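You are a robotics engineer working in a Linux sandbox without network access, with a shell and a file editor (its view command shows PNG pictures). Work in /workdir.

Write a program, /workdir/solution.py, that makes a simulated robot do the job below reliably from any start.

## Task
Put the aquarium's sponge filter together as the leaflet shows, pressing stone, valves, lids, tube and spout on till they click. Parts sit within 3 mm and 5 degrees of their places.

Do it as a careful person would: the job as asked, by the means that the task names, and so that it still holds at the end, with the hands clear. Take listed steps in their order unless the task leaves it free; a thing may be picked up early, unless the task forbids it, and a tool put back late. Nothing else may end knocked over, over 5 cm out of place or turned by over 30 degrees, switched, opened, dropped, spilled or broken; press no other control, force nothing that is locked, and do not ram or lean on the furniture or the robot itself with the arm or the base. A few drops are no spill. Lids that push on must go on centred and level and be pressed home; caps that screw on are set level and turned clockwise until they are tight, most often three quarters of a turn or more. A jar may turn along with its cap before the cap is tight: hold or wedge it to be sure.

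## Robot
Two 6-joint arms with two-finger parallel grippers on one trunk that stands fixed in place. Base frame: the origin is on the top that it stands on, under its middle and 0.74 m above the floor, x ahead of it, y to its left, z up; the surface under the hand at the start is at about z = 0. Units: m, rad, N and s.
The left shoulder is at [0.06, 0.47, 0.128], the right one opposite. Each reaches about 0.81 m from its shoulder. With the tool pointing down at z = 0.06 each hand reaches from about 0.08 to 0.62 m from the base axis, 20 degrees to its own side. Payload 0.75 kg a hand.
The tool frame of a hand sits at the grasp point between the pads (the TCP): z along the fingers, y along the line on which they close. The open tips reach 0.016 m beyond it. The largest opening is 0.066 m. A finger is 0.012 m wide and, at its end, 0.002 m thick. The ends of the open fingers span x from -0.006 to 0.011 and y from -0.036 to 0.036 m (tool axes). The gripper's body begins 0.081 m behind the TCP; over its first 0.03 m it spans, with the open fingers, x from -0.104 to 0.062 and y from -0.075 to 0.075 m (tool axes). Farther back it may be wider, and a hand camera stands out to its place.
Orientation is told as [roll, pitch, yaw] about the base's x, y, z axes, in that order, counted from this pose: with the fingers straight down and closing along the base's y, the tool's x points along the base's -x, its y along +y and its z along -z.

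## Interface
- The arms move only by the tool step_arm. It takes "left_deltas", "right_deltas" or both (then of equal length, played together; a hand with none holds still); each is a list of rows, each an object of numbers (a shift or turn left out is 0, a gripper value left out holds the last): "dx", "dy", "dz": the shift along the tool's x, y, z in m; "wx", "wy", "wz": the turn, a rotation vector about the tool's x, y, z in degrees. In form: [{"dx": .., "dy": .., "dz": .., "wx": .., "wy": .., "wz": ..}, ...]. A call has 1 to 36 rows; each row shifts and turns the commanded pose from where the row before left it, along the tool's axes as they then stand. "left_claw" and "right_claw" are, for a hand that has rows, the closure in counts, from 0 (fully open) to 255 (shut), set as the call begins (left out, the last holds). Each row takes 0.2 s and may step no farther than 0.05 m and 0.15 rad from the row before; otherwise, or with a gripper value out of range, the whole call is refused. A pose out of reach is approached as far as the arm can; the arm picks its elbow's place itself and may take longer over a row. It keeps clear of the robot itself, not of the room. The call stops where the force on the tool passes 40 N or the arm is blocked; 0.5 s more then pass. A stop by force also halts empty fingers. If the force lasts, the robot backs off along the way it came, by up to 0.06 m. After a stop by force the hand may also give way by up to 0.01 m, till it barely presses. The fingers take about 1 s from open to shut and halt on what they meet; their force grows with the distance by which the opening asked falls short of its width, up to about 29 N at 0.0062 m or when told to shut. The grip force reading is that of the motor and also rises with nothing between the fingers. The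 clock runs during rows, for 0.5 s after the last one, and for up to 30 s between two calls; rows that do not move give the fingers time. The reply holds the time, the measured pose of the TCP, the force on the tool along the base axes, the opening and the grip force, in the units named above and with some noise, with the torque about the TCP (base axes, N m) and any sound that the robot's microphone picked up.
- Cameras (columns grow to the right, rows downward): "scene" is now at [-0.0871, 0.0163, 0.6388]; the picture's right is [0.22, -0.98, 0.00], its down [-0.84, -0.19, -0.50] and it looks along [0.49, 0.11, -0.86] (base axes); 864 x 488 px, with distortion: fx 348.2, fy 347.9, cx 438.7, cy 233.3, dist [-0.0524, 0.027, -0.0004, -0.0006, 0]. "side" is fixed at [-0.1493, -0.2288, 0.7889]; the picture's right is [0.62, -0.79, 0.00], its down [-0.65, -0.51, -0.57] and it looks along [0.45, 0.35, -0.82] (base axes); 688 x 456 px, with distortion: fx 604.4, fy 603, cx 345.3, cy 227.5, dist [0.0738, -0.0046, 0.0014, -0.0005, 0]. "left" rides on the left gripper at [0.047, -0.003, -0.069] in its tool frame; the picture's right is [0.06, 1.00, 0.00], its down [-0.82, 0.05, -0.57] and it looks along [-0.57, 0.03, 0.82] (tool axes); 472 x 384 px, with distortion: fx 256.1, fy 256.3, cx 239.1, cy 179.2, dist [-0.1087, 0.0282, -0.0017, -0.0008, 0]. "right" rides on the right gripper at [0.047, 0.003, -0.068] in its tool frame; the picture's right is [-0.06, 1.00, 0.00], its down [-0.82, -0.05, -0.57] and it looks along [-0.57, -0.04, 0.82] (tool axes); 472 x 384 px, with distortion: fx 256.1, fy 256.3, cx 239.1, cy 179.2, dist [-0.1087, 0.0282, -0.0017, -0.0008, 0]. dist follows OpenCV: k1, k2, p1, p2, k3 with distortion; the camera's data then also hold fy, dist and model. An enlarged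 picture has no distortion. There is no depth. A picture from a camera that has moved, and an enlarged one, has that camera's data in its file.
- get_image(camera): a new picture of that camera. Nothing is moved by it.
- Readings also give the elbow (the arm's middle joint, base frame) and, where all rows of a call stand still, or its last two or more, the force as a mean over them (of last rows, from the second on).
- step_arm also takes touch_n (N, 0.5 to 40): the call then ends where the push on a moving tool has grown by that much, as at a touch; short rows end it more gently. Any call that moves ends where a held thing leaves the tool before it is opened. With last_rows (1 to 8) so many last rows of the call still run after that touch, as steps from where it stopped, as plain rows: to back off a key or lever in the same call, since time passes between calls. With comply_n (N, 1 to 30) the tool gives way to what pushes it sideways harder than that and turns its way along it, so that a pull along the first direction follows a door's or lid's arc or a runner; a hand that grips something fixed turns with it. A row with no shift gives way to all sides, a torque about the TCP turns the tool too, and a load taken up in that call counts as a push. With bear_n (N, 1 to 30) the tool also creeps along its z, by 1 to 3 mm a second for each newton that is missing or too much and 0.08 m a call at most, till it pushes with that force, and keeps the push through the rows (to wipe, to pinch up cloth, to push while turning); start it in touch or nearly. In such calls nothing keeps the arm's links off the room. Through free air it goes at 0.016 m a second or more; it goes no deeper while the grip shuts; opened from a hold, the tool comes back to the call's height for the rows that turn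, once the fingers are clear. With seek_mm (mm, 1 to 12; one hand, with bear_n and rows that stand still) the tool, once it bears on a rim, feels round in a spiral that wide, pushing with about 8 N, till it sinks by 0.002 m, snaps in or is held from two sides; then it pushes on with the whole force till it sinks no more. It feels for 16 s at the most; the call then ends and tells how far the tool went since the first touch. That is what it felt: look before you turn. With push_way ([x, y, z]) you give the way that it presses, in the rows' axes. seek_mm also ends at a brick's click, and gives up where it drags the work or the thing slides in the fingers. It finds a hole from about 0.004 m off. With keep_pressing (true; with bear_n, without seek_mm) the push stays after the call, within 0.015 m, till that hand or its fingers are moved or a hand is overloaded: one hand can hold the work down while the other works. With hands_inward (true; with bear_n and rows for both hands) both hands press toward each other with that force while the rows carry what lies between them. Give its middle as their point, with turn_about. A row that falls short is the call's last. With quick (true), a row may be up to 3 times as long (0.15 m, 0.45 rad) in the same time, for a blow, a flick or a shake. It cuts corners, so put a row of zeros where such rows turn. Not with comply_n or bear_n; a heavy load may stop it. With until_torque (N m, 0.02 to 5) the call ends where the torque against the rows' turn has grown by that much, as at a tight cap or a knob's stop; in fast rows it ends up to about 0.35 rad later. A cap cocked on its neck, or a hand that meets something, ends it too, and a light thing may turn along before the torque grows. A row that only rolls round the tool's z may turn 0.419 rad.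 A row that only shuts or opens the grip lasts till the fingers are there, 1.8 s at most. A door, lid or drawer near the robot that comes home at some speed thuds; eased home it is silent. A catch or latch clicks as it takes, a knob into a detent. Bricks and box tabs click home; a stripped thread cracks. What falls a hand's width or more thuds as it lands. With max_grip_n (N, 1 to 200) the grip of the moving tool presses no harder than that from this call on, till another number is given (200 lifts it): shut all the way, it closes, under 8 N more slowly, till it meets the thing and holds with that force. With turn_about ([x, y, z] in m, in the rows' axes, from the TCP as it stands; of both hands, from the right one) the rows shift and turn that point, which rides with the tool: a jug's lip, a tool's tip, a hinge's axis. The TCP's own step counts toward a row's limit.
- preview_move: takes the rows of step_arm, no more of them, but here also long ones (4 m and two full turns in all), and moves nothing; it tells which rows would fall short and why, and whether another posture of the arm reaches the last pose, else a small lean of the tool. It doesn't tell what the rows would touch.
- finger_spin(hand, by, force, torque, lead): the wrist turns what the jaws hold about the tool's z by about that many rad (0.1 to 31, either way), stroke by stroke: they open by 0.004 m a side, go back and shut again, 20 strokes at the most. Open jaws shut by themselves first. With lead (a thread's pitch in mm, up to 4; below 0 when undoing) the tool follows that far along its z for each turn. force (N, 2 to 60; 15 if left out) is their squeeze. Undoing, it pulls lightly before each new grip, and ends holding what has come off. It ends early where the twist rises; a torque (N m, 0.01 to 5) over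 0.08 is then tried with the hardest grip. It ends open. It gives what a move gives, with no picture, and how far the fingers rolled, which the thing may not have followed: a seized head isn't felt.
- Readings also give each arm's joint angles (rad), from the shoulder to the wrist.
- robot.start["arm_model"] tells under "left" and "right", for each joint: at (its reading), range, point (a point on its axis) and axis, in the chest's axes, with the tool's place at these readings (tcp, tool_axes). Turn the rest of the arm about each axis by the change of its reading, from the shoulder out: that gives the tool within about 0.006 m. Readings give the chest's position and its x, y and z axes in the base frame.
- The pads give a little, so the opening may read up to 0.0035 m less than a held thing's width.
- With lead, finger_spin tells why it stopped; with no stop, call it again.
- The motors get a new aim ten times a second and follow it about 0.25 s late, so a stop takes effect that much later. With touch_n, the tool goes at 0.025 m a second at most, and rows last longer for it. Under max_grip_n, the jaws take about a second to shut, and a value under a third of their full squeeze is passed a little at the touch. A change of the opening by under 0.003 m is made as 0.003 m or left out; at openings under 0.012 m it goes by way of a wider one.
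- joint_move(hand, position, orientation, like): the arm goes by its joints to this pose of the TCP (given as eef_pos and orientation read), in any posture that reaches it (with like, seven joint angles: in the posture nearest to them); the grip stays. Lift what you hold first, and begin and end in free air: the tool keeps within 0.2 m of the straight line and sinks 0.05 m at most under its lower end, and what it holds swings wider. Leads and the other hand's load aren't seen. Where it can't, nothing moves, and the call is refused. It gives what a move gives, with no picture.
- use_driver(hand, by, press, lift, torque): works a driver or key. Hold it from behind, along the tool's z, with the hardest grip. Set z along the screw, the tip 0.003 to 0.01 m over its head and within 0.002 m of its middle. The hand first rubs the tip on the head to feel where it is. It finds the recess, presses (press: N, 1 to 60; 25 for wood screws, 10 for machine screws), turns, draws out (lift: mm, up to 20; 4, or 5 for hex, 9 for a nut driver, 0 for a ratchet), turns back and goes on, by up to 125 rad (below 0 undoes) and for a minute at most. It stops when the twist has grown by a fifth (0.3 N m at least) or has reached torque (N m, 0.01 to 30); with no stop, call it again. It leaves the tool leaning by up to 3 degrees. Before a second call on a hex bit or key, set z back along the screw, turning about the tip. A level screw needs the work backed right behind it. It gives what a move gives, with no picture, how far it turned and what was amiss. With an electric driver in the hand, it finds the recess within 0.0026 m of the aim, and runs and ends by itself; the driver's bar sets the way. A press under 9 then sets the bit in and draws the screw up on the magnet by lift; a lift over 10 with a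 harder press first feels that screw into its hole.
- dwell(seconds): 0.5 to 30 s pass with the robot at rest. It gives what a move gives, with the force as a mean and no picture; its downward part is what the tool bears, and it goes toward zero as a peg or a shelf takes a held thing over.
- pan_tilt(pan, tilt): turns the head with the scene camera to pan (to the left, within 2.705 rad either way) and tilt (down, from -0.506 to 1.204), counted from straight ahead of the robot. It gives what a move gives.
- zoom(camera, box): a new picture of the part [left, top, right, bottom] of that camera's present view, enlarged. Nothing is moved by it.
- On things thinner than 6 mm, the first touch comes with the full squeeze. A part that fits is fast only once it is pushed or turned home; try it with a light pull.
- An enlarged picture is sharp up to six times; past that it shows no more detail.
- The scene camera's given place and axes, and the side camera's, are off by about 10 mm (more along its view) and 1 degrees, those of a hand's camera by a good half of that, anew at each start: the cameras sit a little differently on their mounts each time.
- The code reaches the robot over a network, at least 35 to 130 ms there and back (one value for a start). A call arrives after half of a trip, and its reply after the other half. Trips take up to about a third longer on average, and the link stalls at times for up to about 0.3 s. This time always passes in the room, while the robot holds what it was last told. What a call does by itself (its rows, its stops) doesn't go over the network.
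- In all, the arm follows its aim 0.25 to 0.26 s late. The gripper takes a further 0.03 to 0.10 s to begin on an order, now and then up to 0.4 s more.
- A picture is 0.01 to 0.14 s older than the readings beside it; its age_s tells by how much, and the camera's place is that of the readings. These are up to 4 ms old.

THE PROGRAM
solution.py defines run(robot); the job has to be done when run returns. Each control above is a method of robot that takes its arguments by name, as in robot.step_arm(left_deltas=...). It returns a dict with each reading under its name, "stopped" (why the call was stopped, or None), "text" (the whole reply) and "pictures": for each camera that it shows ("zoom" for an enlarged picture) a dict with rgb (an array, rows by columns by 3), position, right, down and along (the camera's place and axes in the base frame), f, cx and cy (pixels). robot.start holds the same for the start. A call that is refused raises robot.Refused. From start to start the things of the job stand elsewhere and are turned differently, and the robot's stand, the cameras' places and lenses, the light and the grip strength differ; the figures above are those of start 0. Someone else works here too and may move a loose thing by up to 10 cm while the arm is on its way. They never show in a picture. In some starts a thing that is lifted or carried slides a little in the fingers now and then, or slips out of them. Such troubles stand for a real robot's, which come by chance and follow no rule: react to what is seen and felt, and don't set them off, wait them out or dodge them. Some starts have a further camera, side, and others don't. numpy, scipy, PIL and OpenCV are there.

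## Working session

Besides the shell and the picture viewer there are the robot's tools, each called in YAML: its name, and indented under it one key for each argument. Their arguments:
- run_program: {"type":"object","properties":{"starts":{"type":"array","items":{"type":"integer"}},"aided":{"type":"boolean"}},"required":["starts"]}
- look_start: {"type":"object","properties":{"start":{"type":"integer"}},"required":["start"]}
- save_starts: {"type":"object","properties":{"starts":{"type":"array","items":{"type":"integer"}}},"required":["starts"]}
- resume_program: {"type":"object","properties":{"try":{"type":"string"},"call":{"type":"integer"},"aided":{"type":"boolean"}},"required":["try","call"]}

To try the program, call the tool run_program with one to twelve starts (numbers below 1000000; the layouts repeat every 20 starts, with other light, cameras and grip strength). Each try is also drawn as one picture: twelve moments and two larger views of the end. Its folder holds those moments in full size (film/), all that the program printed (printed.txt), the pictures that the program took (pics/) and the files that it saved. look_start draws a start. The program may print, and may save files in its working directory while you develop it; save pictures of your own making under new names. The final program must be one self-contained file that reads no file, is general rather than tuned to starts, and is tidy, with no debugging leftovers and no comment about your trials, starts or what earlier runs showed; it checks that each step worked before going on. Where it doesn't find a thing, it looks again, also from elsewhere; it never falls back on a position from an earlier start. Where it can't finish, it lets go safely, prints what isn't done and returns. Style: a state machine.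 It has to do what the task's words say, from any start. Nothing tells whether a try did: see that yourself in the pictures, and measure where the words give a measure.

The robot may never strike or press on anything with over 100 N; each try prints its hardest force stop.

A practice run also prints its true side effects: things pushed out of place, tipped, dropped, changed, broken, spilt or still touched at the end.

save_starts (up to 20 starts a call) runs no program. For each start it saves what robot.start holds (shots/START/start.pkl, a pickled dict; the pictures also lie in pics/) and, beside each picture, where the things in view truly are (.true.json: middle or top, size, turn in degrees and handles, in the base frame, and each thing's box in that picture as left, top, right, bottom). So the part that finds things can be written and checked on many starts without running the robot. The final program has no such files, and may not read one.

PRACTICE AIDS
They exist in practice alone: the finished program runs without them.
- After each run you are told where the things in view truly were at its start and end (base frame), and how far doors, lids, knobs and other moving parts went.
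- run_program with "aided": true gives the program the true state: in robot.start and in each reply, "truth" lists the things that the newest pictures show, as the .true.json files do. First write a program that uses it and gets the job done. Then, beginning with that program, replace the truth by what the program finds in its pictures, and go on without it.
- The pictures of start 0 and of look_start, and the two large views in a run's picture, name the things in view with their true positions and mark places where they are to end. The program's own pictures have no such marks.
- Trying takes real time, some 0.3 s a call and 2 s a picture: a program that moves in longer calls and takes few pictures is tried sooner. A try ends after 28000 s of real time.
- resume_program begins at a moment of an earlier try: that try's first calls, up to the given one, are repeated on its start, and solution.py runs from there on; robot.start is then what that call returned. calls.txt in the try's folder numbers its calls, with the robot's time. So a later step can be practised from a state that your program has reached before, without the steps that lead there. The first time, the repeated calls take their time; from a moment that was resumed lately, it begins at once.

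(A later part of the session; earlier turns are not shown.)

```bash
cd /workdir; cat src/26_kinds.py src/40_chart.py src/60_terrain.py
```

```text
class Pinch:
    """Where the pads meet a part, on its sides or on its ends, and how far apart (millimetres)."""

    def __init__(self, height, width, aside=0.0, endwise=False):
        self.point, self.width, self.endwise = np.array([0.0, aside, height]) * MM, width * MM, endwise


class Lying:
    """How a part may lie after a fall (degrees), and where it can be taken then (millimetres)."""

    def __init__(self, heights, width, length=None, aside=0.0, tilts=(90,), rolls=(0,)):
        self.pinches = [Pinch(height, width, aside) for height in heights]
        self.pinches += [Pinch(length / 2, length, aside, True)] if length else []
        self.tilt = tilts[0] * DEG
        self.turns = [turn((0, tilt * DEG, 0)) @ turn(roll * DEG * UP) for tilt in tilts for roll in rolls]


class Kind:
    """A sort of thing: its shape, and how it is held (millimetres, degrees)."""

    def __init__(self, name, shape, lying=None, hold=0.0, width=0.0, soft=False, period=0.0, facing=None,
                 ledge=0.0, straddle=0.0, peg=0.0, rough=0.12):
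        self.name, self.shape, self.lying = name, shape, lying
        self.pinch = Pinch(hold, width)   # how it is taken when it stands
        self.width = width * MM
        self.soft = soft
        self.period = period * DEG      # turn after which it looks the same; 0 for a round thing
        self.facing = facing            # for a thing that has to point some way: the hand's best heading on it
        self.ledge = ledge * MM         # height at which the fingertips can press it home
        self.straddle = straddle * MM   # how far apart they stay there
        self.peg = peg * MM             # radius of the tray's peg on which it waits
        self.rough = rough              # by how much the shape may differ from the real thing
        self.corners = np.vstack(shape.lumps)
        self.middle = (self.corners.min(axis=0) + self.corners.max(axis=0)) / 2
        self.extent = np.linalg.norm(self.corners - self.middle, axis=1).max()
        self.height = self.corners[:, 2].max()
        self.radius = np.linalg.norm(self.corners[:, :2], axis=1).max()
        self.grain = max(self.extent / 22, 1.5 * MM)   # how coarsely it can be searched for

    def resting(self, axes, spot=(0, 0, 0)):
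        """The pose, turned so, in which it rests with its middle over the spot."""
        lowest = min(0.0, (self.corners @ axes[2]).min())
        return frame(np.subtract(spot, (*axes[:2] @ self.middle, lowest)), axes)

    def stances(self):
        """The poses in which it may stand at the origin."""
        if self is LEAFLET:
            return [upright((0, 0, 0), yaw) for yaw in np.arange(-30, 31, 5) * DEG]
        count = int(self.period * self.radius / (2.5 * self.grain)) + 1
        return [upright((0, 0, 0), index * self.period / count) for index in range(count)]

    def tumbles(self):
        """The poses in which it may lie at the origin."""
        yaws = np.linspace(0, 2 * np.pi, int(2 * self.extent / self.grain), endpoint=False)
        return [self.resting(turn(yaw * UP) @ axes) for axes in self.lying.turns for yaw in yaws]

    def distance(self, pose, other):
        """How far its corners are apart in the two poses."""
        return np.abs(carry(pose, self.corners) - carry(other, self.corners)).max()


FOOT = Kind("foot", foot_shape(), period=360)
TRAY = Kind("tray", tray_shape(), period=90, rough=2)
LEAFLET = Kind("leaflet", leaflet_shape(), period=360, rough=6)
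STONE = Kind("air stone", stone_shape(), Lying([19, 10, 25], 15, 30), hold=20, width=14, ledge=30, peg=2)
AIR_VALVE = Kind("air valve", air_valve_shape(), Lying([17], 19, 34, -2.5, rolls=range(0, 360, 60)),
                 hold=14, width=13, period=360, facing=90, ledge=25, peg=3)
CHECK_VALVE = Kind("check valve", check_valve_shape(), Lying([20, 9], 14, 37), hold=14, width=13, ledge=27, peg=3)
CERAMIC = Kind("ceramic block", ceramic_shape(), Lying([22, 12], 40, 36), hold=34, width=39, ledge=36, straddle=20)
LID = Kind("strainer lid", lid_shape(), Lying([55, 42, 70], 16, tilts=(106, 92)), hold=33, width=16, ledge=24)
SPONGE = dict(lying=Lying([44, 32], 52), hold=46, width=50, soft=True, ledge=65, straddle=28, rough=0.3)
BLACK_SPONGE = Kind("black sponge", sponge_shape(8, BLACK), period=45, **SPONGE)
BLUE_SPONGE = Kind("blue sponge", sponge_shape(12, BLUE), period=30, **SPONGE)
TUBE = Kind("lift tube", tube_shape(), Lying([105, 80, 55, 30], 25, tilts=(90, 72, 108)),
            hold=102, width=24, ledge=118, peg=10)
SPOUT = Kind("spout", spout_shape(), Lying([24], 45, 48, -10, rolls=(0, 180, 270)),
             hold=12, width=30, period=360, facing=-90, ledge=18, peg=12)


class Step:
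    """One part of the leaflet and its place on the foot (millimetres).

    `rims` are the edges that it has to pass on its way down: for each, how high over its seat it
    would rest on it, and how far off it may be and still go by.
    """

    def __init__(self, kind, seat, rims, host=None, clicks=True):
        self.kind, self.host, self.clicks = kind, host, clicks
        self.seat, self.rims = frame(np.multiply(seat, MM)), np.multiply(rims, MM)
        self.depth, self.travel = self.rims[[0, -1], 0]
        self.forces = range(4, 33, 4) if clicks else (3, 6)   # newtons, to be tried in turn
        self.part = None
        self.done = False

    def seated(self, part):
        """The pose on the foot of a part that is home, turned as it is."""
        return self.seat @ upright((0, 0, 0), yaw_of(part.relative))

    def place(self, foot):
        """Where the part is to end: on the part that bears it, if there is one."""
        pose = foot.pose @ self.seat
        if self.host and self.host.done:
            pose[:3, 3] = carry(self.host.part.pose, self.seat[:3, 3] - self.host.seat[:3, 3])
        return pose


def leaflet():
    """The steps in their order. Knob and outlet point along the foot's -y, as their own -y do."""
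    stone = Step(STONE, (0, 0, 26), [(8, 0.65)])
    air_valve = Step(AIR_VALVE, (0, BARB_OFFSET, 24), [(9, 0.65)])
    check_valve = Step(CHECK_VALVE, (0, BARB_OFFSET, 50), [(8, 0.65)], air_valve)
    sides = (-CUP_OFFSET, CUP_OFFSET)
    ceramics = [Step(CERAMIC, (x, 0, 12), [(26, 1.2)], clicks=False) for x in sides]
    lids = [Step(LID, (x, 0, 30), [(18, 2.0), (8, 0.8)]) for x in sides]
    sponges = [Step(kind, (x, 0, 53), [(72, 1.6), (65, 1.5)], lid, clicks=False)
               for kind, x, lid in zip((BLACK_SPONGE, BLUE_SPONGE), sides, lids)]
    tube = Step(TUBE, (0, 0, 26), [(30, 1.6), (10, 0.9)])
    spout = Step(SPOUT, (0, 0, 152), [(14, 0.8)], tube)
    return [stone, air_valve, check_valve, *ceramics, *lids, *sponges, tube, spout]


# ---------------------------------------------------------------------------
# The chart: one Kalman filter over the things' poses and the cameras' errors
# ---------------------------------------------------------------------------

class Chart:
    def __init__(self):
        self.covariance = np.zeros((0, 0))
        self.members = []
        self.things = []

    @property
    def known(self):
        return [thing for thing in self.things if thing.known]

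    def enrol(self, member, spread):
        member.slot = slice(len(self.covariance), len(self.covariance) + 6)
        self.members.append(member)
        self.covariance = block_diag(self.covariance, spread)

    def forget(self, member, spread, keep=0.0):
        """Blend what is known of the member's six numbers into a fresh spread."""
        self.covariance[member.slot] *= keep
        self.covariance[:, member.slot] *= keep
        self.loosen(member, (1 - keep ** 2) * spread)

    def loosen(self, member, spread):
        self.covariance[member.slot, member.slot] += spread

    def columns(self, member, block):
        out = np.zeros((6, len(self.covariance)))
        out[:, member.slot] = block
        return out

    def blockers(self, thing, picture):
        """The other solids that stand near the line of sight to the thing."""
        found = picture.source.own_blockers()
        aim = thing.middle - picture.eye
        for other in self.known:
            if other is not thing:
                toward = other.middle - picture.eye
                apart = np.arccos(np.clip(unit(aim) @ unit(toward), -1, 1))
                spans = thing.kind.extent / np.linalg.norm(aim) + other.kind.extent / np.linalg.norm(toward)
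                if apart < 1.2 * spans:
                    joined = other.root is thing.root
                    found.append((other.kind.shape, other.pose, (-0.3 if joined else 0.5) * MM))
        return found

    def exposure(self, thing, picture):
        """The share of the thing's edges that the picture can show, things fixed to it aside."""
        whole = EdgeSamples(self.outfit(thing), thing.pose, picture)
        hidden = blocked(self.blockers(thing, picture), picture.eye, whole.world)
        inside = picture.contains(picture.project(thing.corners)[0]).mean()
        return inside * (1 - hidden.mean()) if len(whole) else 0.0

    def outfit(self, thing):
        """The shape of the thing with all that is fixed to it."""
        shape = Shape()
        shape.join(thing.kind.shape, np.eye(4))
        for rider in self.things:
            if rider.carrier is thing:
                shape.join(rider.kind.shape, rider.relative)
        return shape

    def expectation(self, thing, picture):
        """How the errors move the thing in the picture, and the covariance that this gives."""
        origin = thing.pose[:3, 3]
        moves = thing.sensitivity(origin) - picture.source.sensitivity(origin)
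        sight = thing.middle - picture.eye
        noise = scatter(thing.kind.rough, thing.kind.rough * MM / thing.kind.extent / DEG)
        noise[:3, :3] += np.outer(sight, sight) * 0.003 ** 2
        return moves, moves @ self.covariance @ moves.T + noise

    def match(self, thing, picture):
        """The best fit of the thing near where the chart has it."""
        picture.pose = picture.source.camera
        return locate(thing.shape, thing.pose, self.expectation(thing, picture)[1], picture,
                      self.blockers(thing, picture))

    def absorb(self, thing, picture, fit):
        moves, spread = self.expectation(thing, picture)
        gain = np.linalg.solve(spread, moves @ self.covariance).T
        correction = gain @ twist_between(thing.pose, fit.pose)
        trust = np.interp(fit.support, (0.42, 0.55), (0.7, 1.0))
        self.covariance -= trust * gain @ (spread - fit.covariance) @ gain.T
        self.covariance = (self.covariance + self.covariance.T) / 2
        for member in self.members:
            member.correct(correction[member.slot])

    def observe(self, thing, picture, slack=None, stale=False):
        """Find the thing in the picture, if need be with so much more slack, and learn from it;
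        from a `stale` view only if the thing has moved. Tells how well it matched: 0 if not at all."""
        fit = self.match(thing, picture)
        if slack is not None and (fit.support < 0.6 or fit.surprise > 20):
            before = self.covariance.copy()
            self.loosen(thing, slack)
            wider = self.match(thing, picture)
            if wider.credible and wider.merit > fit.merit + 0.04:
                fit, stale = wider, False
            else:
                self.covariance = before
        if fit.credible and not stale:
            self.absorb(thing, picture, fit)
        return fit.support * fit.credible


class Drift:
    """An unknown small twist between a reading and the truth."""

    def __init__(self, chart, spread):
        self.twist, self.spread = np.zeros(6), spread
        chart.enrol(self, spread)

    def correct(self, twist):
        self.twist = self.twist + twist


class Thing:
    """A thing that lies loose (no carrier), sits in a hand or sits on the foot."""

    def __init__(self, chart, kind):
        self.chart, self.kind = chart, kind
        self.carrier, self.relative = None, np.eye(4)
        self.placed = False
        self.pegs = {}     # of a tray: the peg on which each part waited
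        self.doubts = []   # places where a hand looked for it in vain
        chart.enrol(self, scatter(1, 1))
        chart.things.append(self)

    def put(self, pose, spread, carrier=None):
        """Set the pose anew; pose and spread are told in the carrier's frame."""
        self.carrier, self.relative, self.placed = carrier, pose, True
        self.chart.forget(self, spread)

    def lose(self):
        self.carrier, self.placed = None, False

    def correct(self, twist):
        self.relative = nudged(self.relative, twist)

    @property
    def known(self):
        return self.placed and getattr(self.carrier, "known", True)

    @property
    def pose(self):
        return self.carrier.pose @ self.relative if self.carrier else self.relative

    @property
    def shape(self):
        """Its shape, which is narrower where a soft thing is held."""
        if not (self.kind.soft and isinstance(self.carrier, Arm)):
            return self.kind.shape
        give, pinch = np.interp(self.carrier.gap / self.kind.width, (0.67, 0.98), (0.4, 0.0)), self.relative[1, :3]
        return Squashed(self.kind.shape, np.eye(3) - give * np.outer(pinch, pinch))

    @property
    def root(self):
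        return self.carrier or self

    @property
    def middle(self):
        return carry(self.pose, self.kind.middle)

    @property
    def corners(self):
        return carry(self.pose, self.kind.corners)

    def sensitivity(self, point):
        """How the chart's errors move a frame that is fixed to the thing at this point."""
        own = lever(point - self.pose[:3, 3])
        if not self.carrier:
            return self.chart.columns(self, own)
        return self.chart.columns(self, own @ both(self.carrier.pose[:3, :3])) + self.carrier.sensitivity(point)


# ---------------------------------------------------------------------------
# Room for the hand
# ---------------------------------------------------------------------------

@functools.cache
def gripper_points(gap, shutting=False):
    """Points that enclose the fingers, the rail, the cameras and the wrist (tool frame); if
    `shutting`, also what lies between the fingertips."""
    def sheet(xs, ys, z):
        grids = [np.linspace(low, high, int((high - low) / 8) + 2) for low, high in (xs, ys)]
        return [(x, y, z) for x, y in itertools.product(*grids)]

    points, half = [], gap / MM / 2
    levels = np.arange(16, -81, -6)
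    outline = [np.interp(-levels, (-16, 8, 40, 65), sizes) for sizes in
               ((-2, -10, -22, -24), (10, 14, 22, 26), (0, 2, 4, 4), (2, 13, 30, 42))]
    for z, back, front, inner, outer in zip(levels, *outline):
        finger = np.array(sheet((back, front), (half + inner, half + outer), z))
        points += [*finger, *finger * (1, -1, 1)]
    if shutting:
        points += sheet((-2, 10), (-half, 0), 16) + sheet((-2, 10), (0, half), 16) + sheet((4, 4), (-half, half), 16)
    points += sheet((-32, 32), (-80, 80), -79) + sheet((30, 62), (-18, 18), -58) + sheet((62, 70), (-18, 18), -76)
    points += sheet((-108, -32), (-28, 28), -90) + sheet((-116, -108), (-28, 28), -115)
    for z in range(-110, -240, -20):
        points += [(48 * np.cos(angle), 48 * np.sin(angle), z) for angle in np.arange(16) * np.pi / 8]
    return np.array(points) * MM


class Terrain:
    """A map of how high things stand on the table; loose parts may have been moved by `roam`."""

    CELL = 2 * MM
    ORIGIN = np.array([-0.15, -0.75])
    CELLS = (750, 450)
    MARGINS = np.array([0, 2, 4, 6, 10, 14, 20]) * MM
    FLOORS = {TRAY: (97, 97, 4), FOOT: (88, 43, 12)}   # half their length and width, and their level

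    def __init__(self, things, roam=0.0):
        self.things = things
        self.heights = np.zeros(self.CELLS, np.float32)
        lumps = [0.055 * RING + 0.03 * UP, 0.03 * RING + 0.6 * UP]   # the robot's own mast
        lumps += [0.065 * RING + (0.06, y, 0.19) for y in (-0.47, 0.47)]   # and its shoulders
        lumps += [carry(thing.pose, lump) for thing in things
                  for lump in (*thing.kind.shape.lumps, *thing.pegs.values())]
        lumps += [(roam + thing.kind.radius) * RING + (*thing.middle[:2], thing.corners[:, 2].max())
                  for thing in things if roam and thing.kind.lying and not thing.carrier]
        for lump in sorted(lumps, key=lambda lump: lump[:, 2].max()):
            cv2.fillConvexPoly(self.heights, cv2.convexHull(self.cells(lump)), float(lump[:, 2].max()))
        self._grown = {}

    def cells(self, points):
        cells = np.round((np.asarray(points)[..., :2] - self.ORIGIN) / self.CELL).astype(np.int32)
        return np.clip(cells, 0, np.array(self.CELLS[::-1], np.int32) - 1)

    def height(self, points, margin):
        """The highest top within the margin of each point."""
        size = 2 * int(round(margin / self.CELL)) + 1
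        if size not in self._grown:
            self._grown[size] = cv2.dilate(self.heights, cv2.getStructuringElement(cv2.MORPH_ELLIPSE, (size, size)))
        cells = self.cells(points)
        return self._grown[size][cells[..., 1], cells[..., 0]]

    def floor(self, points):
        """The level of what things at these points stand on."""
        levels = np.zeros(len(points))
        for thing in self.things:
            if thing.kind in self.FLOORS:
                levels[self.bears(thing, points)] = self.FLOORS[thing.kind][2] * MM
        return levels

    @classmethod
    def bears(cls, thing, points):
        """Whether the points are over the floor of a tray or the foot."""
        return (np.abs(carry(inverse(thing.pose), points)[..., :2]) / MM < cls.FLOORS[thing.kind][:2]).all(axis=-1)

    def clearance(self, points):
        """How far each point keeps from everything, on its way straight down to where it is."""
        clear, free = np.full(len(points), -self.CELL), np.ones(len(points), bool)
        for margin in self.MARGINS:
            tops = self.height(points, margin)
            free &= points[:, 2] >= tops + np.where(tops > 0, margin / 2, 0)
            clear[free] = margin
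        return clear

    def lift_needed(self, points, margin):
        """By how much the points have to rise to pass over everything by the margin."""
        return (self.height(points, margin) + margin - points[..., 2]).max()
```

```bash
cd /workdir; cat src/30_picture.py src/10_geometry.py
```

```text
# ---------------------------------------------------------------------------
# Pictures, and fitting a shape's edges to them
# ---------------------------------------------------------------------------

class Picture:
    """An undistorted picture and the pose of its camera."""

    BINS = 8
    CHANNELS = np.array([[0.3, 0.4, 0.3], [1.0, -1.0, 0.0], [0.35, 0.35, -0.7]], np.float32)

    def __init__(self, data, source=None):
        self.source = source
        self.rgb = np.ascontiguousarray(data["rgb"])
        self.size = np.array(self.rgb.shape[1::-1])
        self.focal = float(data["f"])
        self.centre = np.array([data["cx"], data["cy"]], float)
        axes = np.array([data["right"], data["down"], data["along"]], float).T
        self.pose = frame(data["position"], Rotation.from_matrix(axes).as_matrix())
        self.features = cv2.transform(self.rgb.astype(np.float32), self.CHANNELS)
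        self._cache = {}

    @property
    def eye(self):
        return self.pose[:3, 3]

    def project(self, points):
        """Pixels and depths of the points."""
        local = (np.asarray(points, float) - self.eye) @ self.pose[:3, :3]
        depth = np.maximum(local[..., 2], 1e-3)
        return self.centre + self.focal * local[..., :2] / depth[..., None], depth

    def rays(self, pixels):
        flat = (np.asarray(pixels, float) - self.centre) / self.focal
        return unit(np.concatenate([flat, np.ones_like(flat[..., :1])], axis=-1) @ self.pose[:3, :3].T)

    def on_level(self, pixels, height):
        rays = self.rays(pixels)
        return self.eye + rays * ((height - self.eye[2]) / rays[..., 2:])

    def contains(self, pixels, margin=3):
        return ((pixels >= margin) & (pixels <= self.size - 1 - margin)).all(axis=-1)

    def smoothed(self, blur):
        """The blurred colour channels, and the slope that the grain alone gives them."""
        if ("smooth", blur) not in self._cache:
            smooth = cv2.GaussianBlur(self.features, (0, 0), blur)
            slope = np.linalg.norm(smooth[::3, 2::3] - smooth[::3, :-2:3], axis=2) / 2
            self._cache["smooth", blur] = smooth, np.percentile(slope, 40) + 0.15 / blur
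        return self._cache["smooth", blur]

    def shades(self, points):
        """How bright the points appear."""
        columns, rows = np.clip(self.project(points)[0].round(), 0, self.size - 1).astype(int).T
        return self.smoothed(2.0)[0][rows, columns, 0]

    def edge_maps(self, shrink):
        """For each direction of the normal, how much of an edge lies near each (coarse) pixel."""
        if ("edges", shrink) not in self._cache:
            smooth, grain = self.smoothed(1.0 if shrink < 3 else 2.0)
            gx = cv2.Sobel(smooth, cv2.CV_32F, 1, 0, scale=0.125)
            gy = cv2.Sobel(smooth, cv2.CV_32F, 0, 1, scale=0.125)
            xx, xy, yy = (gx * gx).sum(2), (gx * gy).sum(2), (gy * gy).sum(2)
            heading = 0.5 * np.arctan2(2 * xy, xx - yy)
            strength = (xx + yy) / (xx + yy + (5 * grain) ** 2)
            maps = []
            for index in range(self.BINS):
                fine = strength * np.cos(heading - np.float32(index * np.pi / self.BINS)) ** 8
                fine = cv2.blur(cv2.dilate(fine, np.ones((shrink | 1,) * 2, np.uint8)), (shrink | 1,) * 2)
                maps.append(fine[::shrink, ::shrink].astype(np.float16))
            self._cache["edges", shrink] = np.array(maps)
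        return self._cache["edges", shrink]

    def paint_maps(self):
        """For each paint, how much each pixel looks like it."""
        if "paints" not in self._cache:
            rgb = cv2.GaussianBlur(self.rgb, (0, 0), 1.0).astype(np.float32)
            red, green, blue = np.moveaxis(rgb, 2, 0) / (rgb.sum(axis=2) + 15)
            light = rgb.max(axis=2) / np.percentile(rgb[::8, ::8].max(axis=2), 90)
            hues = np.clip([(green - np.maximum(red, blue) - 0.02) / 0.04,
                            (blue - red - 0.06) / 0.06, (red - green - 0.11) / 0.05], 0, 1)
            plain, dark = 1 - hues.max(axis=0), np.clip((0.42 - light) / 0.12, 0, 1)
            pale = (1 - hues[1:].max(axis=0)) * (1 - dark)
            self._cache["paints"] = np.array([*hues, plain * dark, pale], np.float16)
        return self._cache["paints"]

    def edge_peaks(self, pixels, normals, reach, blur):
        """Offsets (pixels) and strengths (0 to 1) of the edges met along each normal."""
        smooth, grain = self.smoothed(blur)
        pitch = blur / 2
        steps = np.arange(-int(reach / pitch) - 3, int(reach / pitch) + 4) * pitch
        tangents = normals[:, ::-1] * [-1, 1]
        profile = 0
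        for aside in (-1.5, 0, 1.5):
            spots = (pixels + aside * tangents)[:, None] + steps[:, None] * normals[:, None]
            profile = profile + cv2.remap(smooth, spots.astype(np.float32), None, cv2.INTER_LINEAR,
                                          borderMode=cv2.BORDER_REPLICATE)
        slope = np.linalg.norm(profile[:, 2:] - profile[:, :-2], axis=2) / (6 * pitch)
        before, middle, after = slope[:, :-2], slope[:, 1:-1], slope[:, 2:]
        bend = np.minimum(before - 2 * middle + after, -1e-6)
        offsets = steps[2:-2] + pitch * np.clip(0.5 * (before - after) / bend, -0.5, 0.5)
        peak = (middle > before) & (middle >= after)
        return offsets, peak * middle ** 2 / (middle ** 2 + (4 * grain) ** 2)


class EdgeSamples:
    """The visible edge points of a posed shape in one picture."""

    def __init__(self, shape, pose, picture, blockers=()):
        own_eye = carry(inverse(pose), picture.eye)
        points, tangents = shape.outline(own_eye)
        world = carry(pose, points)
        pixels, depth = picture.project(world)
        keep = picture.contains(pixels) & (depth > 0.015)
        keep[keep] = ~shape.hides(own_eye, points[keep])
        keep[keep] = ~blocked(blockers, picture.eye, world[keep])
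        ahead = picture.project(world + 1e-4 * tangents @ pose[:3, :3].T)[0] - pixels
        keep &= np.linalg.norm(ahead, axis=1) > 1.5e-5 * picture.focal / depth
        self.picture, self.kept = picture, keep
        self.world, self.pixels, self.depth = world[keep], pixels[keep], depth[keep]
        self.normals = unit(ahead[keep])[:, ::-1] * [-1, 1]
        self.scale = picture.focal / self.depth
        lean = -((self.pixels - picture.centre) * self.normals).sum(axis=1) / picture.focal
        self.push = np.c_[self.normals, lean] @ picture.pose[:3, :3].T
        self.jacobian = np.c_[self.push, np.cross(self.world - pose[:3, 3], self.push)]

    def __len__(self):
        return len(self.pixels)

    @property
    def layers(self):
        """Which of the picture's edge maps belongs to each point."""
        headings = np.arctan2(self.normals[:, 1], self.normals[:, 0])
        return np.round(headings / np.pi * Picture.BINS).astype(int) % Picture.BINS

    def peaks(self, reach):
        """Edges near each point: offsets (metres at the point's depth) and strengths."""
        span = reach * np.median(self.scale)
        blur = 1.0 if span < 10 else 2.0
        offsets, strengths = self.picture.edge_peaks(self.pixels, self.normals, span, blur)
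        best = np.argsort(-strengths, axis=1)[:, :5]
        return (np.take_along_axis(offsets, best, 1) / self.scale[:, None],
                np.take_along_axis(strengths, best, 1))


def painted_pixels(shape, pose, picture, blockers=()):
    """The paints and pixels of the shape's visible specks."""
    world = carry(pose, shape.specks)
    pixels = picture.project(world)[0]
    keep = picture.contains(pixels) & ~shape.hides(carry(inverse(pose), picture.eye), shape.specks)
    keep[keep] = ~blocked(blockers, picture.eye, world[keep])
    return shape.paints[keep], pixels[keep]


def tints(shape, pose, picture, blockers=()):
    """The share of the shape's visible faces that has the right colour: in all, and for its worst paint."""
    paints, pixels = painted_pixels(shape, pose, picture, blockers)
    columns, rows = pixels.round().astype(int).T
    right = picture.paint_maps()[paints, rows, columns].astype(float)
    return (right.mean(), min(right[paints == paint].mean() for paint in set(paints))) if len(paints) else (1.0, 0.0)


def blocked(blockers, eye, points):
    """Which points are hidden by any of the (shape, pose, margin) blockers."""
    hidden = np.zeros(len(points), bool)
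    for shape, pose, margin in blockers:
        back = inverse(pose)
        hidden |= shape.hides(carry(back, eye), carry(back, points), margin)
    return hidden


class Fit:
    """A pose, its covariance, and the shares of its edges and of its paint that a picture bears out."""

    def __init__(self, pose, covariance, support=0.0, count=0, surprise=0.0):
        self.pose, self.covariance = pose, covariance
        self.support, self.count, self.surprise = support, count, surprise
        self.tint = self.worst_tint = 0.0

    @property
    def merit(self):
        return self.support + 0.3 * self.tint - self.surprise / (4.0 * max(self.count, 30))

    @property
    def credible(self):
        return self.count >= 20 and self.support > 0.42 and self.tint > 0.25 and self.surprise < 45


def match_edges(offsets, strengths, expected, width):
    """The most credible edge for each point: its offset and its weight."""
    credit = strengths * np.exp(-0.5 * ((offsets - expected[:, None]) / width[:, None]) ** 2)
    best = credit.argmax(axis=1)[:, None]
    return np.take_along_axis(offsets, best, 1)[:, 0], np.take_along_axis(credit, best, 1)[:, 0]


def refine(shape, pose, prior, spread, picture, blockers, widths):
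    """Move the pose till the shape's edges lie on the picture's edges.

    `prior` and `spread` are the pose expected and its covariance; `widths` are the
    distances (mm) over which edges attract, from pass to pass.
    """
    firmness = np.linalg.inv(spread)
    fit = Fit(pose, spread)
    for width in widths:
        samples = EdgeSamples(shape, pose, picture, blockers)
        if len(samples) < 4:
            return Fit(pose, spread)
        jacobian, ranges = samples.jacobian, np.maximum(width * MM, 0.8 / samples.scale)
        offsets, strengths = samples.peaks(3 * np.median(ranges))
        moved, step = twist_between(prior, pose), np.zeros(6)
        for _ in range(6):
            seen, credit = match_edges(offsets, strengths, jacobian @ step, ranges)
            weighted = jacobian.T * (credit / (2 * ranges) ** 2)
            information = weighted @ jacobian + firmness
            step = np.linalg.solve(information, weighted @ seen - firmness @ moved)
        pose = nudged(pose, step)
        moved = twist_between(prior, pose)
        fit = Fit(pose, np.linalg.inv(information), credit.mean() / shape.crisp, len(credit), moved @ firmness @ moved)
    fit.tint, fit.worst_tint = tints(shape, pose, picture, blockers)
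    return fit


def shift_scores(maps, layers, pixels, radius):
    """The mean of maps[layer] at the pixels, for each shift within the radius."""
    if not len(layers):
        return np.ones((2 * radius + 1,) * 2, np.float32)
    every = len(layers) // 200 + 1
    spots = np.round(pixels[::every]).astype(int)[:, :, None] + np.arange(-radius, radius + 1)
    columns, rows = (np.clip(spots[:, axis], 0, maps.shape[2 - axis] - 1) for axis in (0, 1))
    return maps[layers[::every, None, None], rows[:, :, None], columns[:, None, :]].mean(axis=0, dtype=np.float32)


def summits(scores, count, apart):
    """Rows and columns of the highest separate peaks."""
    peak = scores >= cv2.dilate(scores, np.ones((2 * apart + 1,) * 2, np.uint8))
    rows, columns = np.nonzero(peak & (scores > 0))
    order = np.argsort(-scores[rows, columns])[:count]
    return list(zip(rows[order], columns[order]))


def best_shifts(shape, pose, picture, blockers, maps, shrink, radius, count):
    """(score, shift in pixels) of the places nearby where the shape fits the edge and paint maps."""
    samples = EdgeSamples(shape, pose, picture, blockers)
    if len(samples) < 10:
        return []
    paints, pixels = painted_pixels(shape, pose, picture, blockers)
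    scores = shift_scores(maps[0], samples.layers, samples.pixels / shrink, radius)
    scores *= 0.2 + shift_scores(maps[1], paints, pixels / shrink, radius)
    return [(scores[row, column], (np.array([column, row]) - radius) * shrink)
            for row, column in summits(scores, count, 2)]


def slide(shape, poses, picture, blockers, reach, count=3, grain=1.0 * MM):
    """Swing each pose about the camera to where it matches the picture; the best few results."""
    results = []
    for pose in poses:
        pixel, depth = picture.project(carry(pose, shape.points.mean(axis=0)))
        shrink = int(np.clip(round(grain * picture.focal / depth), 1, 6))
        radius = int(np.clip(reach * picture.focal / depth / shrink, 2, 70))
        maps = picture.edge_maps(shrink), picture.paint_maps()[:, ::shrink, ::shrink]
        for score, shift in best_shifts(shape, pose, picture, blockers, maps, shrink, radius, count):
            swing = shortest_turn(picture.rays(pixel), picture.rays(pixel + shift))
            results.append((score, swung(pose, swing, picture.eye)))
    results.sort(key=lambda result: -result[0])
    return [pose for _, pose in results[:count]]


def trial_poses(shape, pose, spread, picture, limit=45):
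    """Poses all over the spread that differ in how they look, rather than in where they appear."""
    samples, root = EdgeSamples(shape, pose, picture), np.linalg.cholesky(spread)
    if len(samples) < 10:
        return [pose]
    moves, shifts = samples.jacobian @ root, samples.normals / samples.scale[:, None]
    moves -= shifts @ np.linalg.lstsq(shifts, moves, rcond=None)[0]
    ways = np.linalg.svd(moves, full_matrices=False)[2]
    strides = max(1.2 * MM, 2 / np.median(samples.scale)) / (np.percentile(np.abs(moves @ ways.T), 85, axis=0) + 1e-9)
    strides *= max(1, 0.25 / strides.min())
    while True:
        axes = [np.arange(-count, count + 1) * stride for stride, count in zip(strides, (2.4 / strides).astype(int))]
        grid = np.stack(np.meshgrid(*axes), axis=-1).reshape(-1, 6)
        grid = grid[np.linalg.norm(grid, axis=1) < 2.6]
        if len(grid) <= limit:
            return [nudged(pose, twist) for twist in grid @ ways @ root.T]
        strides *= 1.1


def candidates(shape, pose, spread, picture, blockers, count):
    """Poses within the spread that roughly match the picture."""
    middle = carry(pose, shape.points.mean(axis=0))
    sideways = np.array(across(unit(middle - picture.eye))) @ lever(middle - pose[:3, 3])[:3]
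    reach = 3 * np.sqrt(np.linalg.eigvalsh(sideways @ spread @ sideways.T)[-1]) + 2 * MM
    trials = trial_poses(shape, pose, spread, picture, 6 * count)
    return slide(shape, trials, picture, blockers, reach, min(2 * len(trials), count))


def locate(shape, prior, spread, picture, blockers):
    """The best fit of the shape within the spread about the prior pose. While the fit is poor,
    the search goes on round the best pose so far."""
    def polish(guesses, widths):
        fits = (refine(shape, guess, prior, spread, picture, blockers, widths) for guess in guesses)
        return max(fits, key=lambda fit: fit.merit)

    pose = prior
    for share, count in ((1.0, 7), (0.4, 12), (0.15, 12)):
        guesses = [pose] + candidates(shape, pose, share ** 2 * spread, picture, blockers, count)
        fit = polish([pose, polish(guesses, (1.6, 1.0, 0.7, 0.4)).pose], (0.3, 0.2, 0.2))
        pose = fit.pose
        if fit.support > 0.72:
            break
    return fit
import functools
import itertools

import cv2
import numpy as np
from scipy.linalg import block_diag
from scipy.spatial import ConvexHull
from scipy.spatial.transform import Rotation

MM = 0.001
DEG = np.pi / 180
UP = np.array([0.0, 0.0, 1.0])
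TOOL_DOWN = np.diag([-1.0, 1.0, -1.0])
RING = np.array([(np.cos(angle), np.sin(angle), 0.0) for angle in np.arange(12) * np.pi / 6])


# ---------------------------------------------------------------------------
# Rigid frames (4 x 4 matrices)
# ---------------------------------------------------------------------------

def turn(vector):
    return cv2.Rodrigues(np.asarray(vector, float))[0]


def turn_vector(matrix):
    return Rotation.from_matrix(matrix).as_rotvec()


def frame(position=(0, 0, 0), axes=None):
    out = np.eye(4)
    out[:3, 3] = position
    if axes is not None:
        out[:3, :3] = axes
    return out


def upright(position, yaw=0.0):
    return frame(position, turn(yaw * UP))


def inverse(pose):
    return frame(-pose[:3, :3].T @ pose[:3, 3], pose[:3, :3].T)


def carry(pose, points):
    return np.asarray(points, float) @ pose[:3, :3].T + pose[:3, 3]


def nudged(pose, twist):
    """The pose shifted by twist[:3] and turned about its own origin by twist[3:]."""
    return frame(pose[:3, 3] + twist[:3], turn(twist[3:]) @ pose[:3, :3])


def twist_between(start, end):
    return np.r_[end[:3, 3] - start[:3, 3], turn_vector(end[:3, :3] @ start[:3, :3].T)]


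def unit(vectors):
    return vectors / (np.linalg.norm(vectors, axis=-1, keepdims=True) + 1e-12)


def wrap(angle):
    return (angle + np.pi) % (2 * np.pi) - np.pi


def yaw_of(pose):
    return np.arctan2(pose[1, 0] - pose[0, 1], pose[0, 0] + pose[1, 1])


def tilt_of(pose):
    return np.arccos(np.clip(pose[2, 2], -1, 1))


def stands(pose):
    return tilt_of(pose) < 7 * DEG


def shortest_turn(start, end):
    """The rotation matrix that takes one unit vector to another."""
    axis = np.cross(start, end)
    return turn(unit(axis) * np.arctan2(np.linalg.norm(axis), start @ end))


def lever(arm):
    """The matrix that tells a twist about one point as a twist about a point `arm` farther on."""
    out = np.eye(6)
    out[:3, 3:] = np.cross(arm, np.eye(3))
    return out


def both(axes):
    """The rotation applied to both halves of a twist."""
    return block_diag(axes, axes)


def scatter(shifts, turns):
    """A covariance from standard deviations in millimetres and degrees."""
    return np.diag(np.r_[np.ones(3) * shifts * MM, np.ones(3) * turns * DEG] ** 2)


def raised(pose, height):
    return frame(height * UP) @ pose


def swung(pose, axes, pivot):
    """The pose turned by the rotation matrix about a point."""
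    return frame(pivot - axes @ pivot, axes) @ pose


def across(axis):
    """Two unit vectors square to the axis and to each other."""
    first = unit(np.cross([0.0, 1.0, 0.0] if abs(axis[1]) < 0.9 else UP, axis))
    return first, np.cross(axis, first)
```

```bash
cd /workdir; cat src/50_arm.py src/55_hand.py
```

```text
# ---------------------------------------------------------------------------
# The arm: kinematics and moves that allow for the joints' friction
# ---------------------------------------------------------------------------

class Kinematics:
    JOINTS = [0, 1, 3, 4, 5, 6]

    def __init__(self, start, side):
        model, chest = start["arm_model"][side], np.array(start["chest position"])
        self.home = np.array(model["at"])[self.JOINTS]
        self.limits = np.array(model["range"])[self.JOINTS]
        self.pivots = np.array(model["point"])[self.JOINTS] + chest
        self.axes = unit(np.array(model["axis"])[self.JOINTS])
        tool_axes = Rotation.from_matrix(np.array(model["tool_axes"]).T).as_matrix()
        self.tool = frame(np.array(model["tcp"]) + chest, tool_axes)
        self.span = np.linalg.norm(self.pivots[[2, 4]] - self.pivots[[1, 2]], axis=1).sum()

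    def forward(self, joints):
        """The tool's pose and its Jacobian."""
        chain, axes, pivots = np.eye(4), [], []
        for axis, pivot, angle in zip(self.axes, self.pivots, joints - self.home):
            axes.append(chain[:3, :3] @ axis)
            pivots.append(carry(chain, pivot))
            chain = chain @ swung(np.eye(4), turn(axis * angle), pivot)
        pose = chain @ self.tool
        return pose, np.vstack([np.cross(axes, pose[:3, 3] - pivots).T, np.array(axes).T])

    def solve(self, pose, near):
        """Joint angles for the pose, or None where it is out of reach."""
        joints = np.array(near, float)
        for _ in range(40):
            now, jacobian = self.forward(joints)
            error = twist_between(now, pose)
            if np.abs(error).max() < 1e-6:
                return joints
            step = np.linalg.solve(jacobian.T @ jacobian + 1e-7 * np.eye(6), jacobian.T @ error)
            joints += step * min(1.0, 0.4 / np.abs(step).max())
        return None

    def wrist(self, pose):
        """The middle of the wrist, from the shoulder."""
        return carry(pose @ inverse(self.tool), self.pivots[4]) - self.pivots[1]

    def elbow(self, joints):
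        point = self.pivots[2]
        for index in (1, 0):
            swing = turn(self.axes[index] * (joints - self.home)[index])
            point = self.pivots[index] + swing @ (point - self.pivots[index])
        return point

    def guess(self, pose):
        """Rough elbow-up joint angles for the pose."""
        wrist = self.wrist(pose)
        joints = np.array([np.arctan2(wrist[1], wrist[0]) * self.axes[0, 2], 0.0, 1.5, 0.0, 1.5, 0.0])
        roll = turn_vector(self.forward(joints)[0][:3, :3].T @ pose[:3, :3])[2]
        joints[5] = roll * (self.axes[5] @ self.tool[:3, 2])
        return joints

    def posture(self, pose, stretch=0.98):
        """Elbow-up joint angles for the pose, clear of the joints' limits; or None."""
        if not 0.17 < np.linalg.norm(self.wrist(pose)) < stretch * self.span:
            return None
        joints = self.solve(pose, self.guess(pose))
        if joints is None:
            return None
        joints[5] = wrap(joints[5])
        inside = (joints > self.limits[:, 0] + 0.05) & (joints < self.limits[:, 1] - 0.05)
        return joints if inside.all() and abs(joints[3]) < 1.2 and joints[4] > 0.25 else None


class Arm:
    """One arm, in the coordinates of its readings."""

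    FRICTION = np.array([4.2, 8.8, 7.3, 3.2, 3.0, 4.0]) * 1e-3   # by how much each joint lags, rad
    STIFFNESS = np.array([43, 265, 227, 10.4, 37, 10.4])         # N m a rad
    WIDEST = 0.066

    def __init__(self, robot, side):
        self.robot, self.side = robot, side
        self.kinematics = Kinematics(robot.start, side)
        self.lead = np.zeros(6)
        self.clicks, self.shut = 0, False
        self.note(robot.start)

    def note(self, reply):
        """Take over the readings of a reply."""
        side = self.side
        axes = Rotation.from_euler("xyz", reply[side + "_orientation"]).as_matrix() @ TOOL_DOWN
        self.reading = frame(reply[side + "_eef_pos"], axes)
        coarse = np.array(reply[side + "_joint angles"])[Kinematics.JOINTS]
        fine = self.kinematics.solve(self.reading, coarse)
        self.joints = fine if fine is not None and np.abs(fine - coarse).max() < 0.02 else coarse
        self.gap = reply[side + "_finger_gap"]
        self.force = np.array(reply[side + "_ft_force"])
        self.stopped = reply["stopped"]
        self.clicks += "snap" in reply["text"] or "click" in reply["text"]
        self.reply = reply

    def call(self, rows, gap=None, **options):
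        if gap is not None:
            self.shut = gap == 0
            options[self.side + "_claw"] = int(round(255 * np.clip(1 - gap / self.WIDEST, 0, 1)))
        for first in range(0, len(rows), 36):
            self.note(self.robot.step_arm(**{self.side + "_deltas": rows[first:first + 36]}, **options))
            if self.stopped:
                break

    def rows(self, start, end):
        """Rows from one set of commanded joint angles to the next."""
        step = inverse(self.kinematics.forward(start)[0]) @ self.kinematics.forward(end)[0]
        shift, swing = step[:3, 3], turn_vector(step[:3, :3])
        if np.linalg.norm(shift) > 0.049 or np.linalg.norm(swing) > 0.148:
            return self.rows(start, (start + end) / 2) + self.rows((start + end) / 2, end)
        return [dict(zip(("dx", "dy", "dz", "wx", "wy", "wz"), map(float, np.r_[shift, swing / DEG])))]

    def line(self, start, end, stride):
        """Joint angles along a straight path between two sets of joint angles."""
        def unrolled(joints):
            return self.kinematics.forward(np.r_[joints[:5], 0.0])[0]

        first = unrolled(start)
        twist = twist_between(first, unrolled(end))
        swing = abs(end[5] - start[5]) + np.linalg.norm(twist[3:])
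        count = int(max(1, np.ceil(np.linalg.norm(twist[:3]) / stride), np.ceil(swing / 0.135)))
        path = []
        for share in np.arange(1, count) / count:
            blend = start + share * (end - start)
            joints = self.kinematics.solve(nudged(first, share * twist), np.r_[blend[:5], 0.0])
            usable = joints is not None and np.abs(joints[:5] - blend[:5]).max() < 0.8
            path.append(np.r_[joints[:5], joints[5] + blend[5]] if usable else blend)
        return path + [end]

    def drive(self, aims, rest=1, loaded=False, **options):
        """Command the joint angles one after the other. False if the call was stopped."""
        before, stages = self.joints, [self.joints + self.lead, *aims]
        self.call([row for pair in zip(stages, stages[1:]) for row in self.rows(*pair)] + [{}] * rest, **options)
        self.lead = np.zeros(6) if self.stopped else aims[-1] - self.joints
        if not loaded:
            moved = self.joints - before
            slid = np.clip((np.abs(moved) - 1.5e-3) / 4e-3, 0, 0.4) * (np.sign(moved) == np.sign(self.lead))
            self.lead += slid * (np.sign(moved) * self.FRICTION - self.lead)
            self.lead = np.clip(self.lead, -self.FRICTION - 1e-3, self.FRICTION + 1e-3)
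        return not self.stopped

    def follow(self, path, rest=1, **options):
        """Move through the joint angles, leading each joint by its friction. False if stopped."""
        for first in range(0, len(path), 22):
            lead, before, aims = self.lead, self.joints, []
            for joints in path[first:first + 22]:
                change = joints - before
                lead = lead + np.clip(np.abs(change) / 6e-4, 0, 1) * (np.sign(change) * self.FRICTION - lead)
                aims.append(joints + lead)
                before = joints
            if not self.drive(aims, rest, **options):
                return False
        return True

    def jog(self, change, loaded=False):
        """Turn some joints a little while the others rest in the middle of their play."""
        aim = self.joints + np.sign(change) * self.FRICTION
        return self.drive([aim + change / 2, aim + change], loaded=loaded)

    def shoulder_dip(self, joints, depth):
        """The turn of the shoulder alone that lowers the tool so far: the steadiest way down."""
        return np.eye(6)[1] * -depth / self.kinematics.forward(joints)[1][2, 1]

    def bear(self, joints, force, rows=2):
        """Aim at the joint angles, and past them by what it takes to press straight down so hard."""
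        pose, jacobian = self.kinematics.forward(joints)
        sinking = np.linalg.solve(jacobian, np.r_[-UP, 0, 0, 0])
        to_wrist = self.kinematics.wrist(pose) + self.kinematics.pivots[1] - pose[:3, 3]
        torques = (lever(to_wrist) @ jacobian)[2] * -force
        drag = np.clip(sinking, -1, 1) * self.FRICTION * (0, 1, 1, 0, 0.6, 0) * (force > 0)
        aim = joints + drag + torques / self.STIFFNESS
        return self.drive(np.linspace(self.joints + self.lead, aim, rows + 1)[1:], loaded=True)

    def trim(self, goal, point, give):
        """Work a point of the tool to where the goal's joint angles put it, moving as few of
        the sticky joints as will do. `give` is the twist that is good enough."""
        target, weights = self.kinematics.forward(goal)[0] @ frame(point), 1 / np.asarray(give)
        for _ in range(14):
            now, jacobian = self.kinematics.forward(self.joints)
            error = weights * twist_between(now @ frame(point), target)
            if np.linalg.norm(error[:2]) < 1 and np.abs(error[2:]).max() < 1:
                return True
            jacobian = weights[:, None] * (lever(now[:3, :3] @ point) @ jacobian)
            options = []
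            for chosen in itertools.islice(itertools.product((False, True), repeat=6), 1, None):
                change, chosen = np.zeros(6), np.array(chosen)
                used = jacobian[:, chosen]
                change[chosen] = np.linalg.solve(used.T @ used + 1e2 * np.eye(chosen.sum()), used.T @ error)
                cost = np.sum((jacobian @ change - error) ** 2) + np.sum((used * 0.7e-3) ** 2)
                options.append((cost, change))
            if not self.jog(min(options, key=lambda option: option[0])[1]):
                break
        return False


# ---------------------------------------------------------------------------
# The cameras, and the hands in the chart's coordinates
# ---------------------------------------------------------------------------

class Lens:
    """Takes enlarged pictures of given points with one of the robot's cameras."""

    def __init__(self, robot, name):
        self.robot, self.name = robot, name
        data = robot.start["pictures"][name]
        self.size = np.array(data["rgb"].shape[1::-1])
        self.focal, self.centre = data["f"], np.array([data["cx"], data["cy"]])
        self.bulge = data.get("dist", (0.0, 0.0))[:2]

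    def frame_up(self, camera, points, margin):
        """The box of the camera's view that holds the points, with a margin in metres."""
        local = carry(inverse(camera), points)
        depth = np.maximum(local[:, 2:], 0.02)
        flat = np.clip(local[:, :2] / depth, -1.3, 1.3)
        square = (flat ** 2).sum(axis=1, keepdims=True)
        pixels = self.centre + self.focal * flat * (1 + self.bulge[0] * square + self.bulge[1] * square ** 2)
        low = np.clip((pixels - self.focal * margin / depth).min(axis=0), 0, self.size)
        high = np.clip((pixels + self.focal * margin / depth).max(axis=0), 0, self.size)
        half = self.size * max(((high - low) / self.size).max(), 1 / 6) / 2
        middle = np.clip((low + high) / 2, half, self.size - half)
        return np.r_[middle - half, middle + half]

    def zoom(self, box):
        return self.robot.zoom(camera=self.name, box=[int(round(edge)) for edge in box])["pictures"]["zoom"]

    def shoot(self, box, source):
        return Picture(self.zoom(box), source)

    def panorama(self, count, source):
        """The whole view, pieced together from so many enlarged pictures a side."""
        span = self.size / count * 1.12
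        corners = np.array(list(itertools.product(*np.linspace(0, self.size - span, count).T)))
        return Picture(stitch([self.zoom([*corner, *corner + span]) for corner in corners]), source)


def stitch(tiles):
    """One picture's data from those of several that were taken from the same pose."""
    focal = np.median([tile["f"] for tile in tiles])
    boxes = np.array([(np.array([(0, 0), tile["rgb"].shape[1::-1]]) - (tile["cx"], tile["cy"])) * focal / tile["f"]
                      for tile in tiles])
    low, high = boxes[:, 0].min(axis=0), boxes[:, 1].max(axis=0)
    size = (high - low).astype(int)
    rgb = np.full((size[1], size[0], 3), np.median(tiles[0]["rgb"], axis=(0, 1)), np.uint8)
    for tile, box in zip(tiles, boxes):
        placing = np.c_[np.eye(2) * focal / tile["f"], box[0] - low]
        cv2.warpAffine(np.ascontiguousarray(tile["rgb"]), placing, size, rgb, borderMode=cv2.BORDER_TRANSPARENT)
    return dict(tiles[0], rgb=rgb, f=focal, cx=-low[0], cy=-low[1])


class Head:
    """The scene camera. Its true pose is the given one plus a drift in its own axes."""

    def __init__(self, robot, chart):
        self.robot, self.chart, self.lens = robot, chart, Lens(robot, "scene")
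        self.drift = Drift(chart, scatter((9, 9, 14), 1.0))
        self.given = np.eye(4)

    @property
    def camera(self):
        return self.given @ nudged(np.eye(4), self.drift.twist)

    def sensitivity(self, point):
        return self.chart.columns(self.drift, lever(point - self.given[:3, 3]) @ both(self.given[:3, :3]))

    def own_blockers(self):
        return []

    def overlook(self):
        self.robot.pan_tilt(pan=0.3, tilt=1.0)
        picture = self.lens.panorama(3, self)
        self.given, picture.pose = picture.pose, picture.pose @ inverse(self.given) @ self.camera
        return picture


class Hand(Arm):
    """An arm with its camera. Its true pose is its reading plus three drifts: errors of the
    joints' zeros, a twist that turns with the waist, and one that belongs to the present posture."""

    MIDDLE_POSTURE = np.array([0.0, 0.1, 1.7, 0.0, 1.35, 0.0])

    def __init__(self, robot, side, chart):
        super().__init__(robot, side)
        self.chart, self.lens = chart, Lens(robot, side)
        self.given_mount = inverse(self.reading) @ Picture(robot.start["pictures"][side]).pose
        self.mount = self.given_mount
        self.zeros = Drift(chart, np.diag((np.array([1, 1.2, 1.2, 3.5, 2, 3.5]) * DEG) ** 2))
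        self.steady, self.local = Drift(chart, scatter(7, 1.5)), Drift(chart, scatter(1.6, 0.5))
        self.middle_shifts = self.kinematics.forward(self.MIDDLE_POSTURE)[1] * np.c_[[1, 1, 1, 0, 0, 0]]
        self.last_look = self.reading

    def drift_effects(self, joints):
        """How the joints' zeros, and how the other two drifts, move the tool in this posture."""
        waist = both(turn(self.kinematics.axes[0] * joints[0]))
        return self.kinematics.forward(joints)[1] - waist @ self.middle_shifts, waist

    def drift(self, joints):
        by_zeros, waist = self.drift_effects(joints)
        return by_zeros @ self.zeros.twist + waist @ (self.steady.twist + self.local.twist)

    def pose_at(self, joints):
        return nudged(self.kinematics.forward(joints)[0], self.drift(joints))

    @property
    def pose(self):
        return nudged(self.reading, self.drift(self.joints))

    @property
    def yaw(self):
        return yaw_of(self.pose @ frame(axes=TOOL_DOWN))

    @property
    def camera(self):
        return self.pose @ self.mount

    def sensitivity(self, point):
        by_zeros, waist = (lever(point - self.pose[:3, 3]) @ part for part in self.drift_effects(self.joints))
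        columns = self.chart.columns
        return columns(self.zeros, by_zeros) + columns(self.steady, waist) + columns(self.local, waist)

    def forearm(self, joints):
        """Points along the underside of the forearm."""
        wrist = self.kinematics.wrist(self.pose_at(joints)) + self.kinematics.pivots[1]
        spine = np.linspace(wrist, self.kinematics.elbow(joints), 14)
        aside = 0.03 * unit(np.cross(spine[-1] - wrist, UP))
        return np.vstack([spine - aside, spine, spine + aside]) - 0.04 * UP

    def own_blockers(self):
        return [(finger_shape(self.gap), self.pose, 0.8 * MM)]

    def calibrate(self):
        """Find how the camera really sits on the hand, from the open fingers' edges."""
        fingers = finger_shape(self.gap)
        fingers.hulls = []
        picture = self.lens.shoot(self.lens.frame_up(self.given_mount, fingers.points, 10 * MM), self)
        picture.pose = self.given_mount
        trials = [frame(picture.eye * (1 - scale)) for scale in (0.86, 0.93, 1.0, 1.07, 1.14)]
        fits = [refine(fingers, guess, np.eye(4), scatter(5, 0.5), picture, (), (2, 1.5, 1, 0.7, 0.5, 0.3, 0.2))
                for guess in slide(fingers, trials, picture, (), 18 * MM, 5)]
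        best = max(fits, key=lambda fit: fit.merit, default=None)
        if best is None or best.support < 0.7:
            return False
        self.mount = inverse(best.pose) @ self.given_mount
        return True

    def look(self, points, margin):
        """An enlarged picture of the points."""
        return self.place(self.lens.shoot(self.lens.frame_up(self.camera, points, margin), self))

    def overlook(self):
        return self.place(self.lens.panorama(2, self))

    def place(self, picture):
        """Give the picture its pose. The farther the hand has gone, the less its last drift holds."""
        change = twist_between(self.last_look, self.reading)
        keep = np.exp(-np.linalg.norm(change / [0.3, 0.3, 0.3, 1.0, 1.0, 6.0]))
        self.chart.forget(self.local, self.local.spread, keep)
        self.local.twist = keep * self.local.twist
        self.last_look = self.reading
        picture.pose = self.camera
        return picture

    def solve(self, pose, near=None):
        """Joint angles that truly give the pose, in the same posture; or None."""
        joints = self.joints if near is None else near
        for _ in range(3):
            if joints is not None:
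                joints = self.kinematics.solve(nudged(pose, -self.drift(joints)), joints)
        return joints

    def posture(self, pose, stretch=0.98):
        """Workable joint angles that truly give the pose; or None."""
        joints = self.kinematics.guess(pose)
        for _ in range(2):
            if joints is not None:
                joints = self.kinematics.posture(nudged(pose, -self.drift(joints)), stretch)
        return joints

    def leanings(self, pose, pivot):
        """The pose, leant ever farther about the pivot so that it takes less reach."""
        outward = unit((pivot - self.kinematics.pivots[0]) * (1, 1, 0))
        return (swung(pose, turn(lean * np.cross(outward, UP)), pivot) for lean in np.arange(0, 42, 3) * DEG)

    def first_posture(self, poses):
        return next((joints for joints in (self.posture(pose, 0.985) for pose in poses) if joints is not None), None)

    def leaning_posture(self, pose, pivot):
        """Joint angles for the pose, leant about the pivot as far as the reach demands."""
        return self.first_posture(self.leanings(pose, pivot))

    def settle(self, pose, point=(0, 0, 0), sideways=0.6, upward=1.2, short=0.0):
        """Bring a point of the tool to its place in the pose, within so many millimetres;
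        or to where a dip of the shoulder by `short` will take it there."""
        give = np.r_[np.array([sideways, sideways, upward]) * MM, np.array([0.9, 0.9, 1.2]) * DEG]
        joints = self.solve(pose)
        if joints is None:
            return False
        return self.trim(joints - self.shoulder_dip(joints, short), np.asarray(point, float), give)
```

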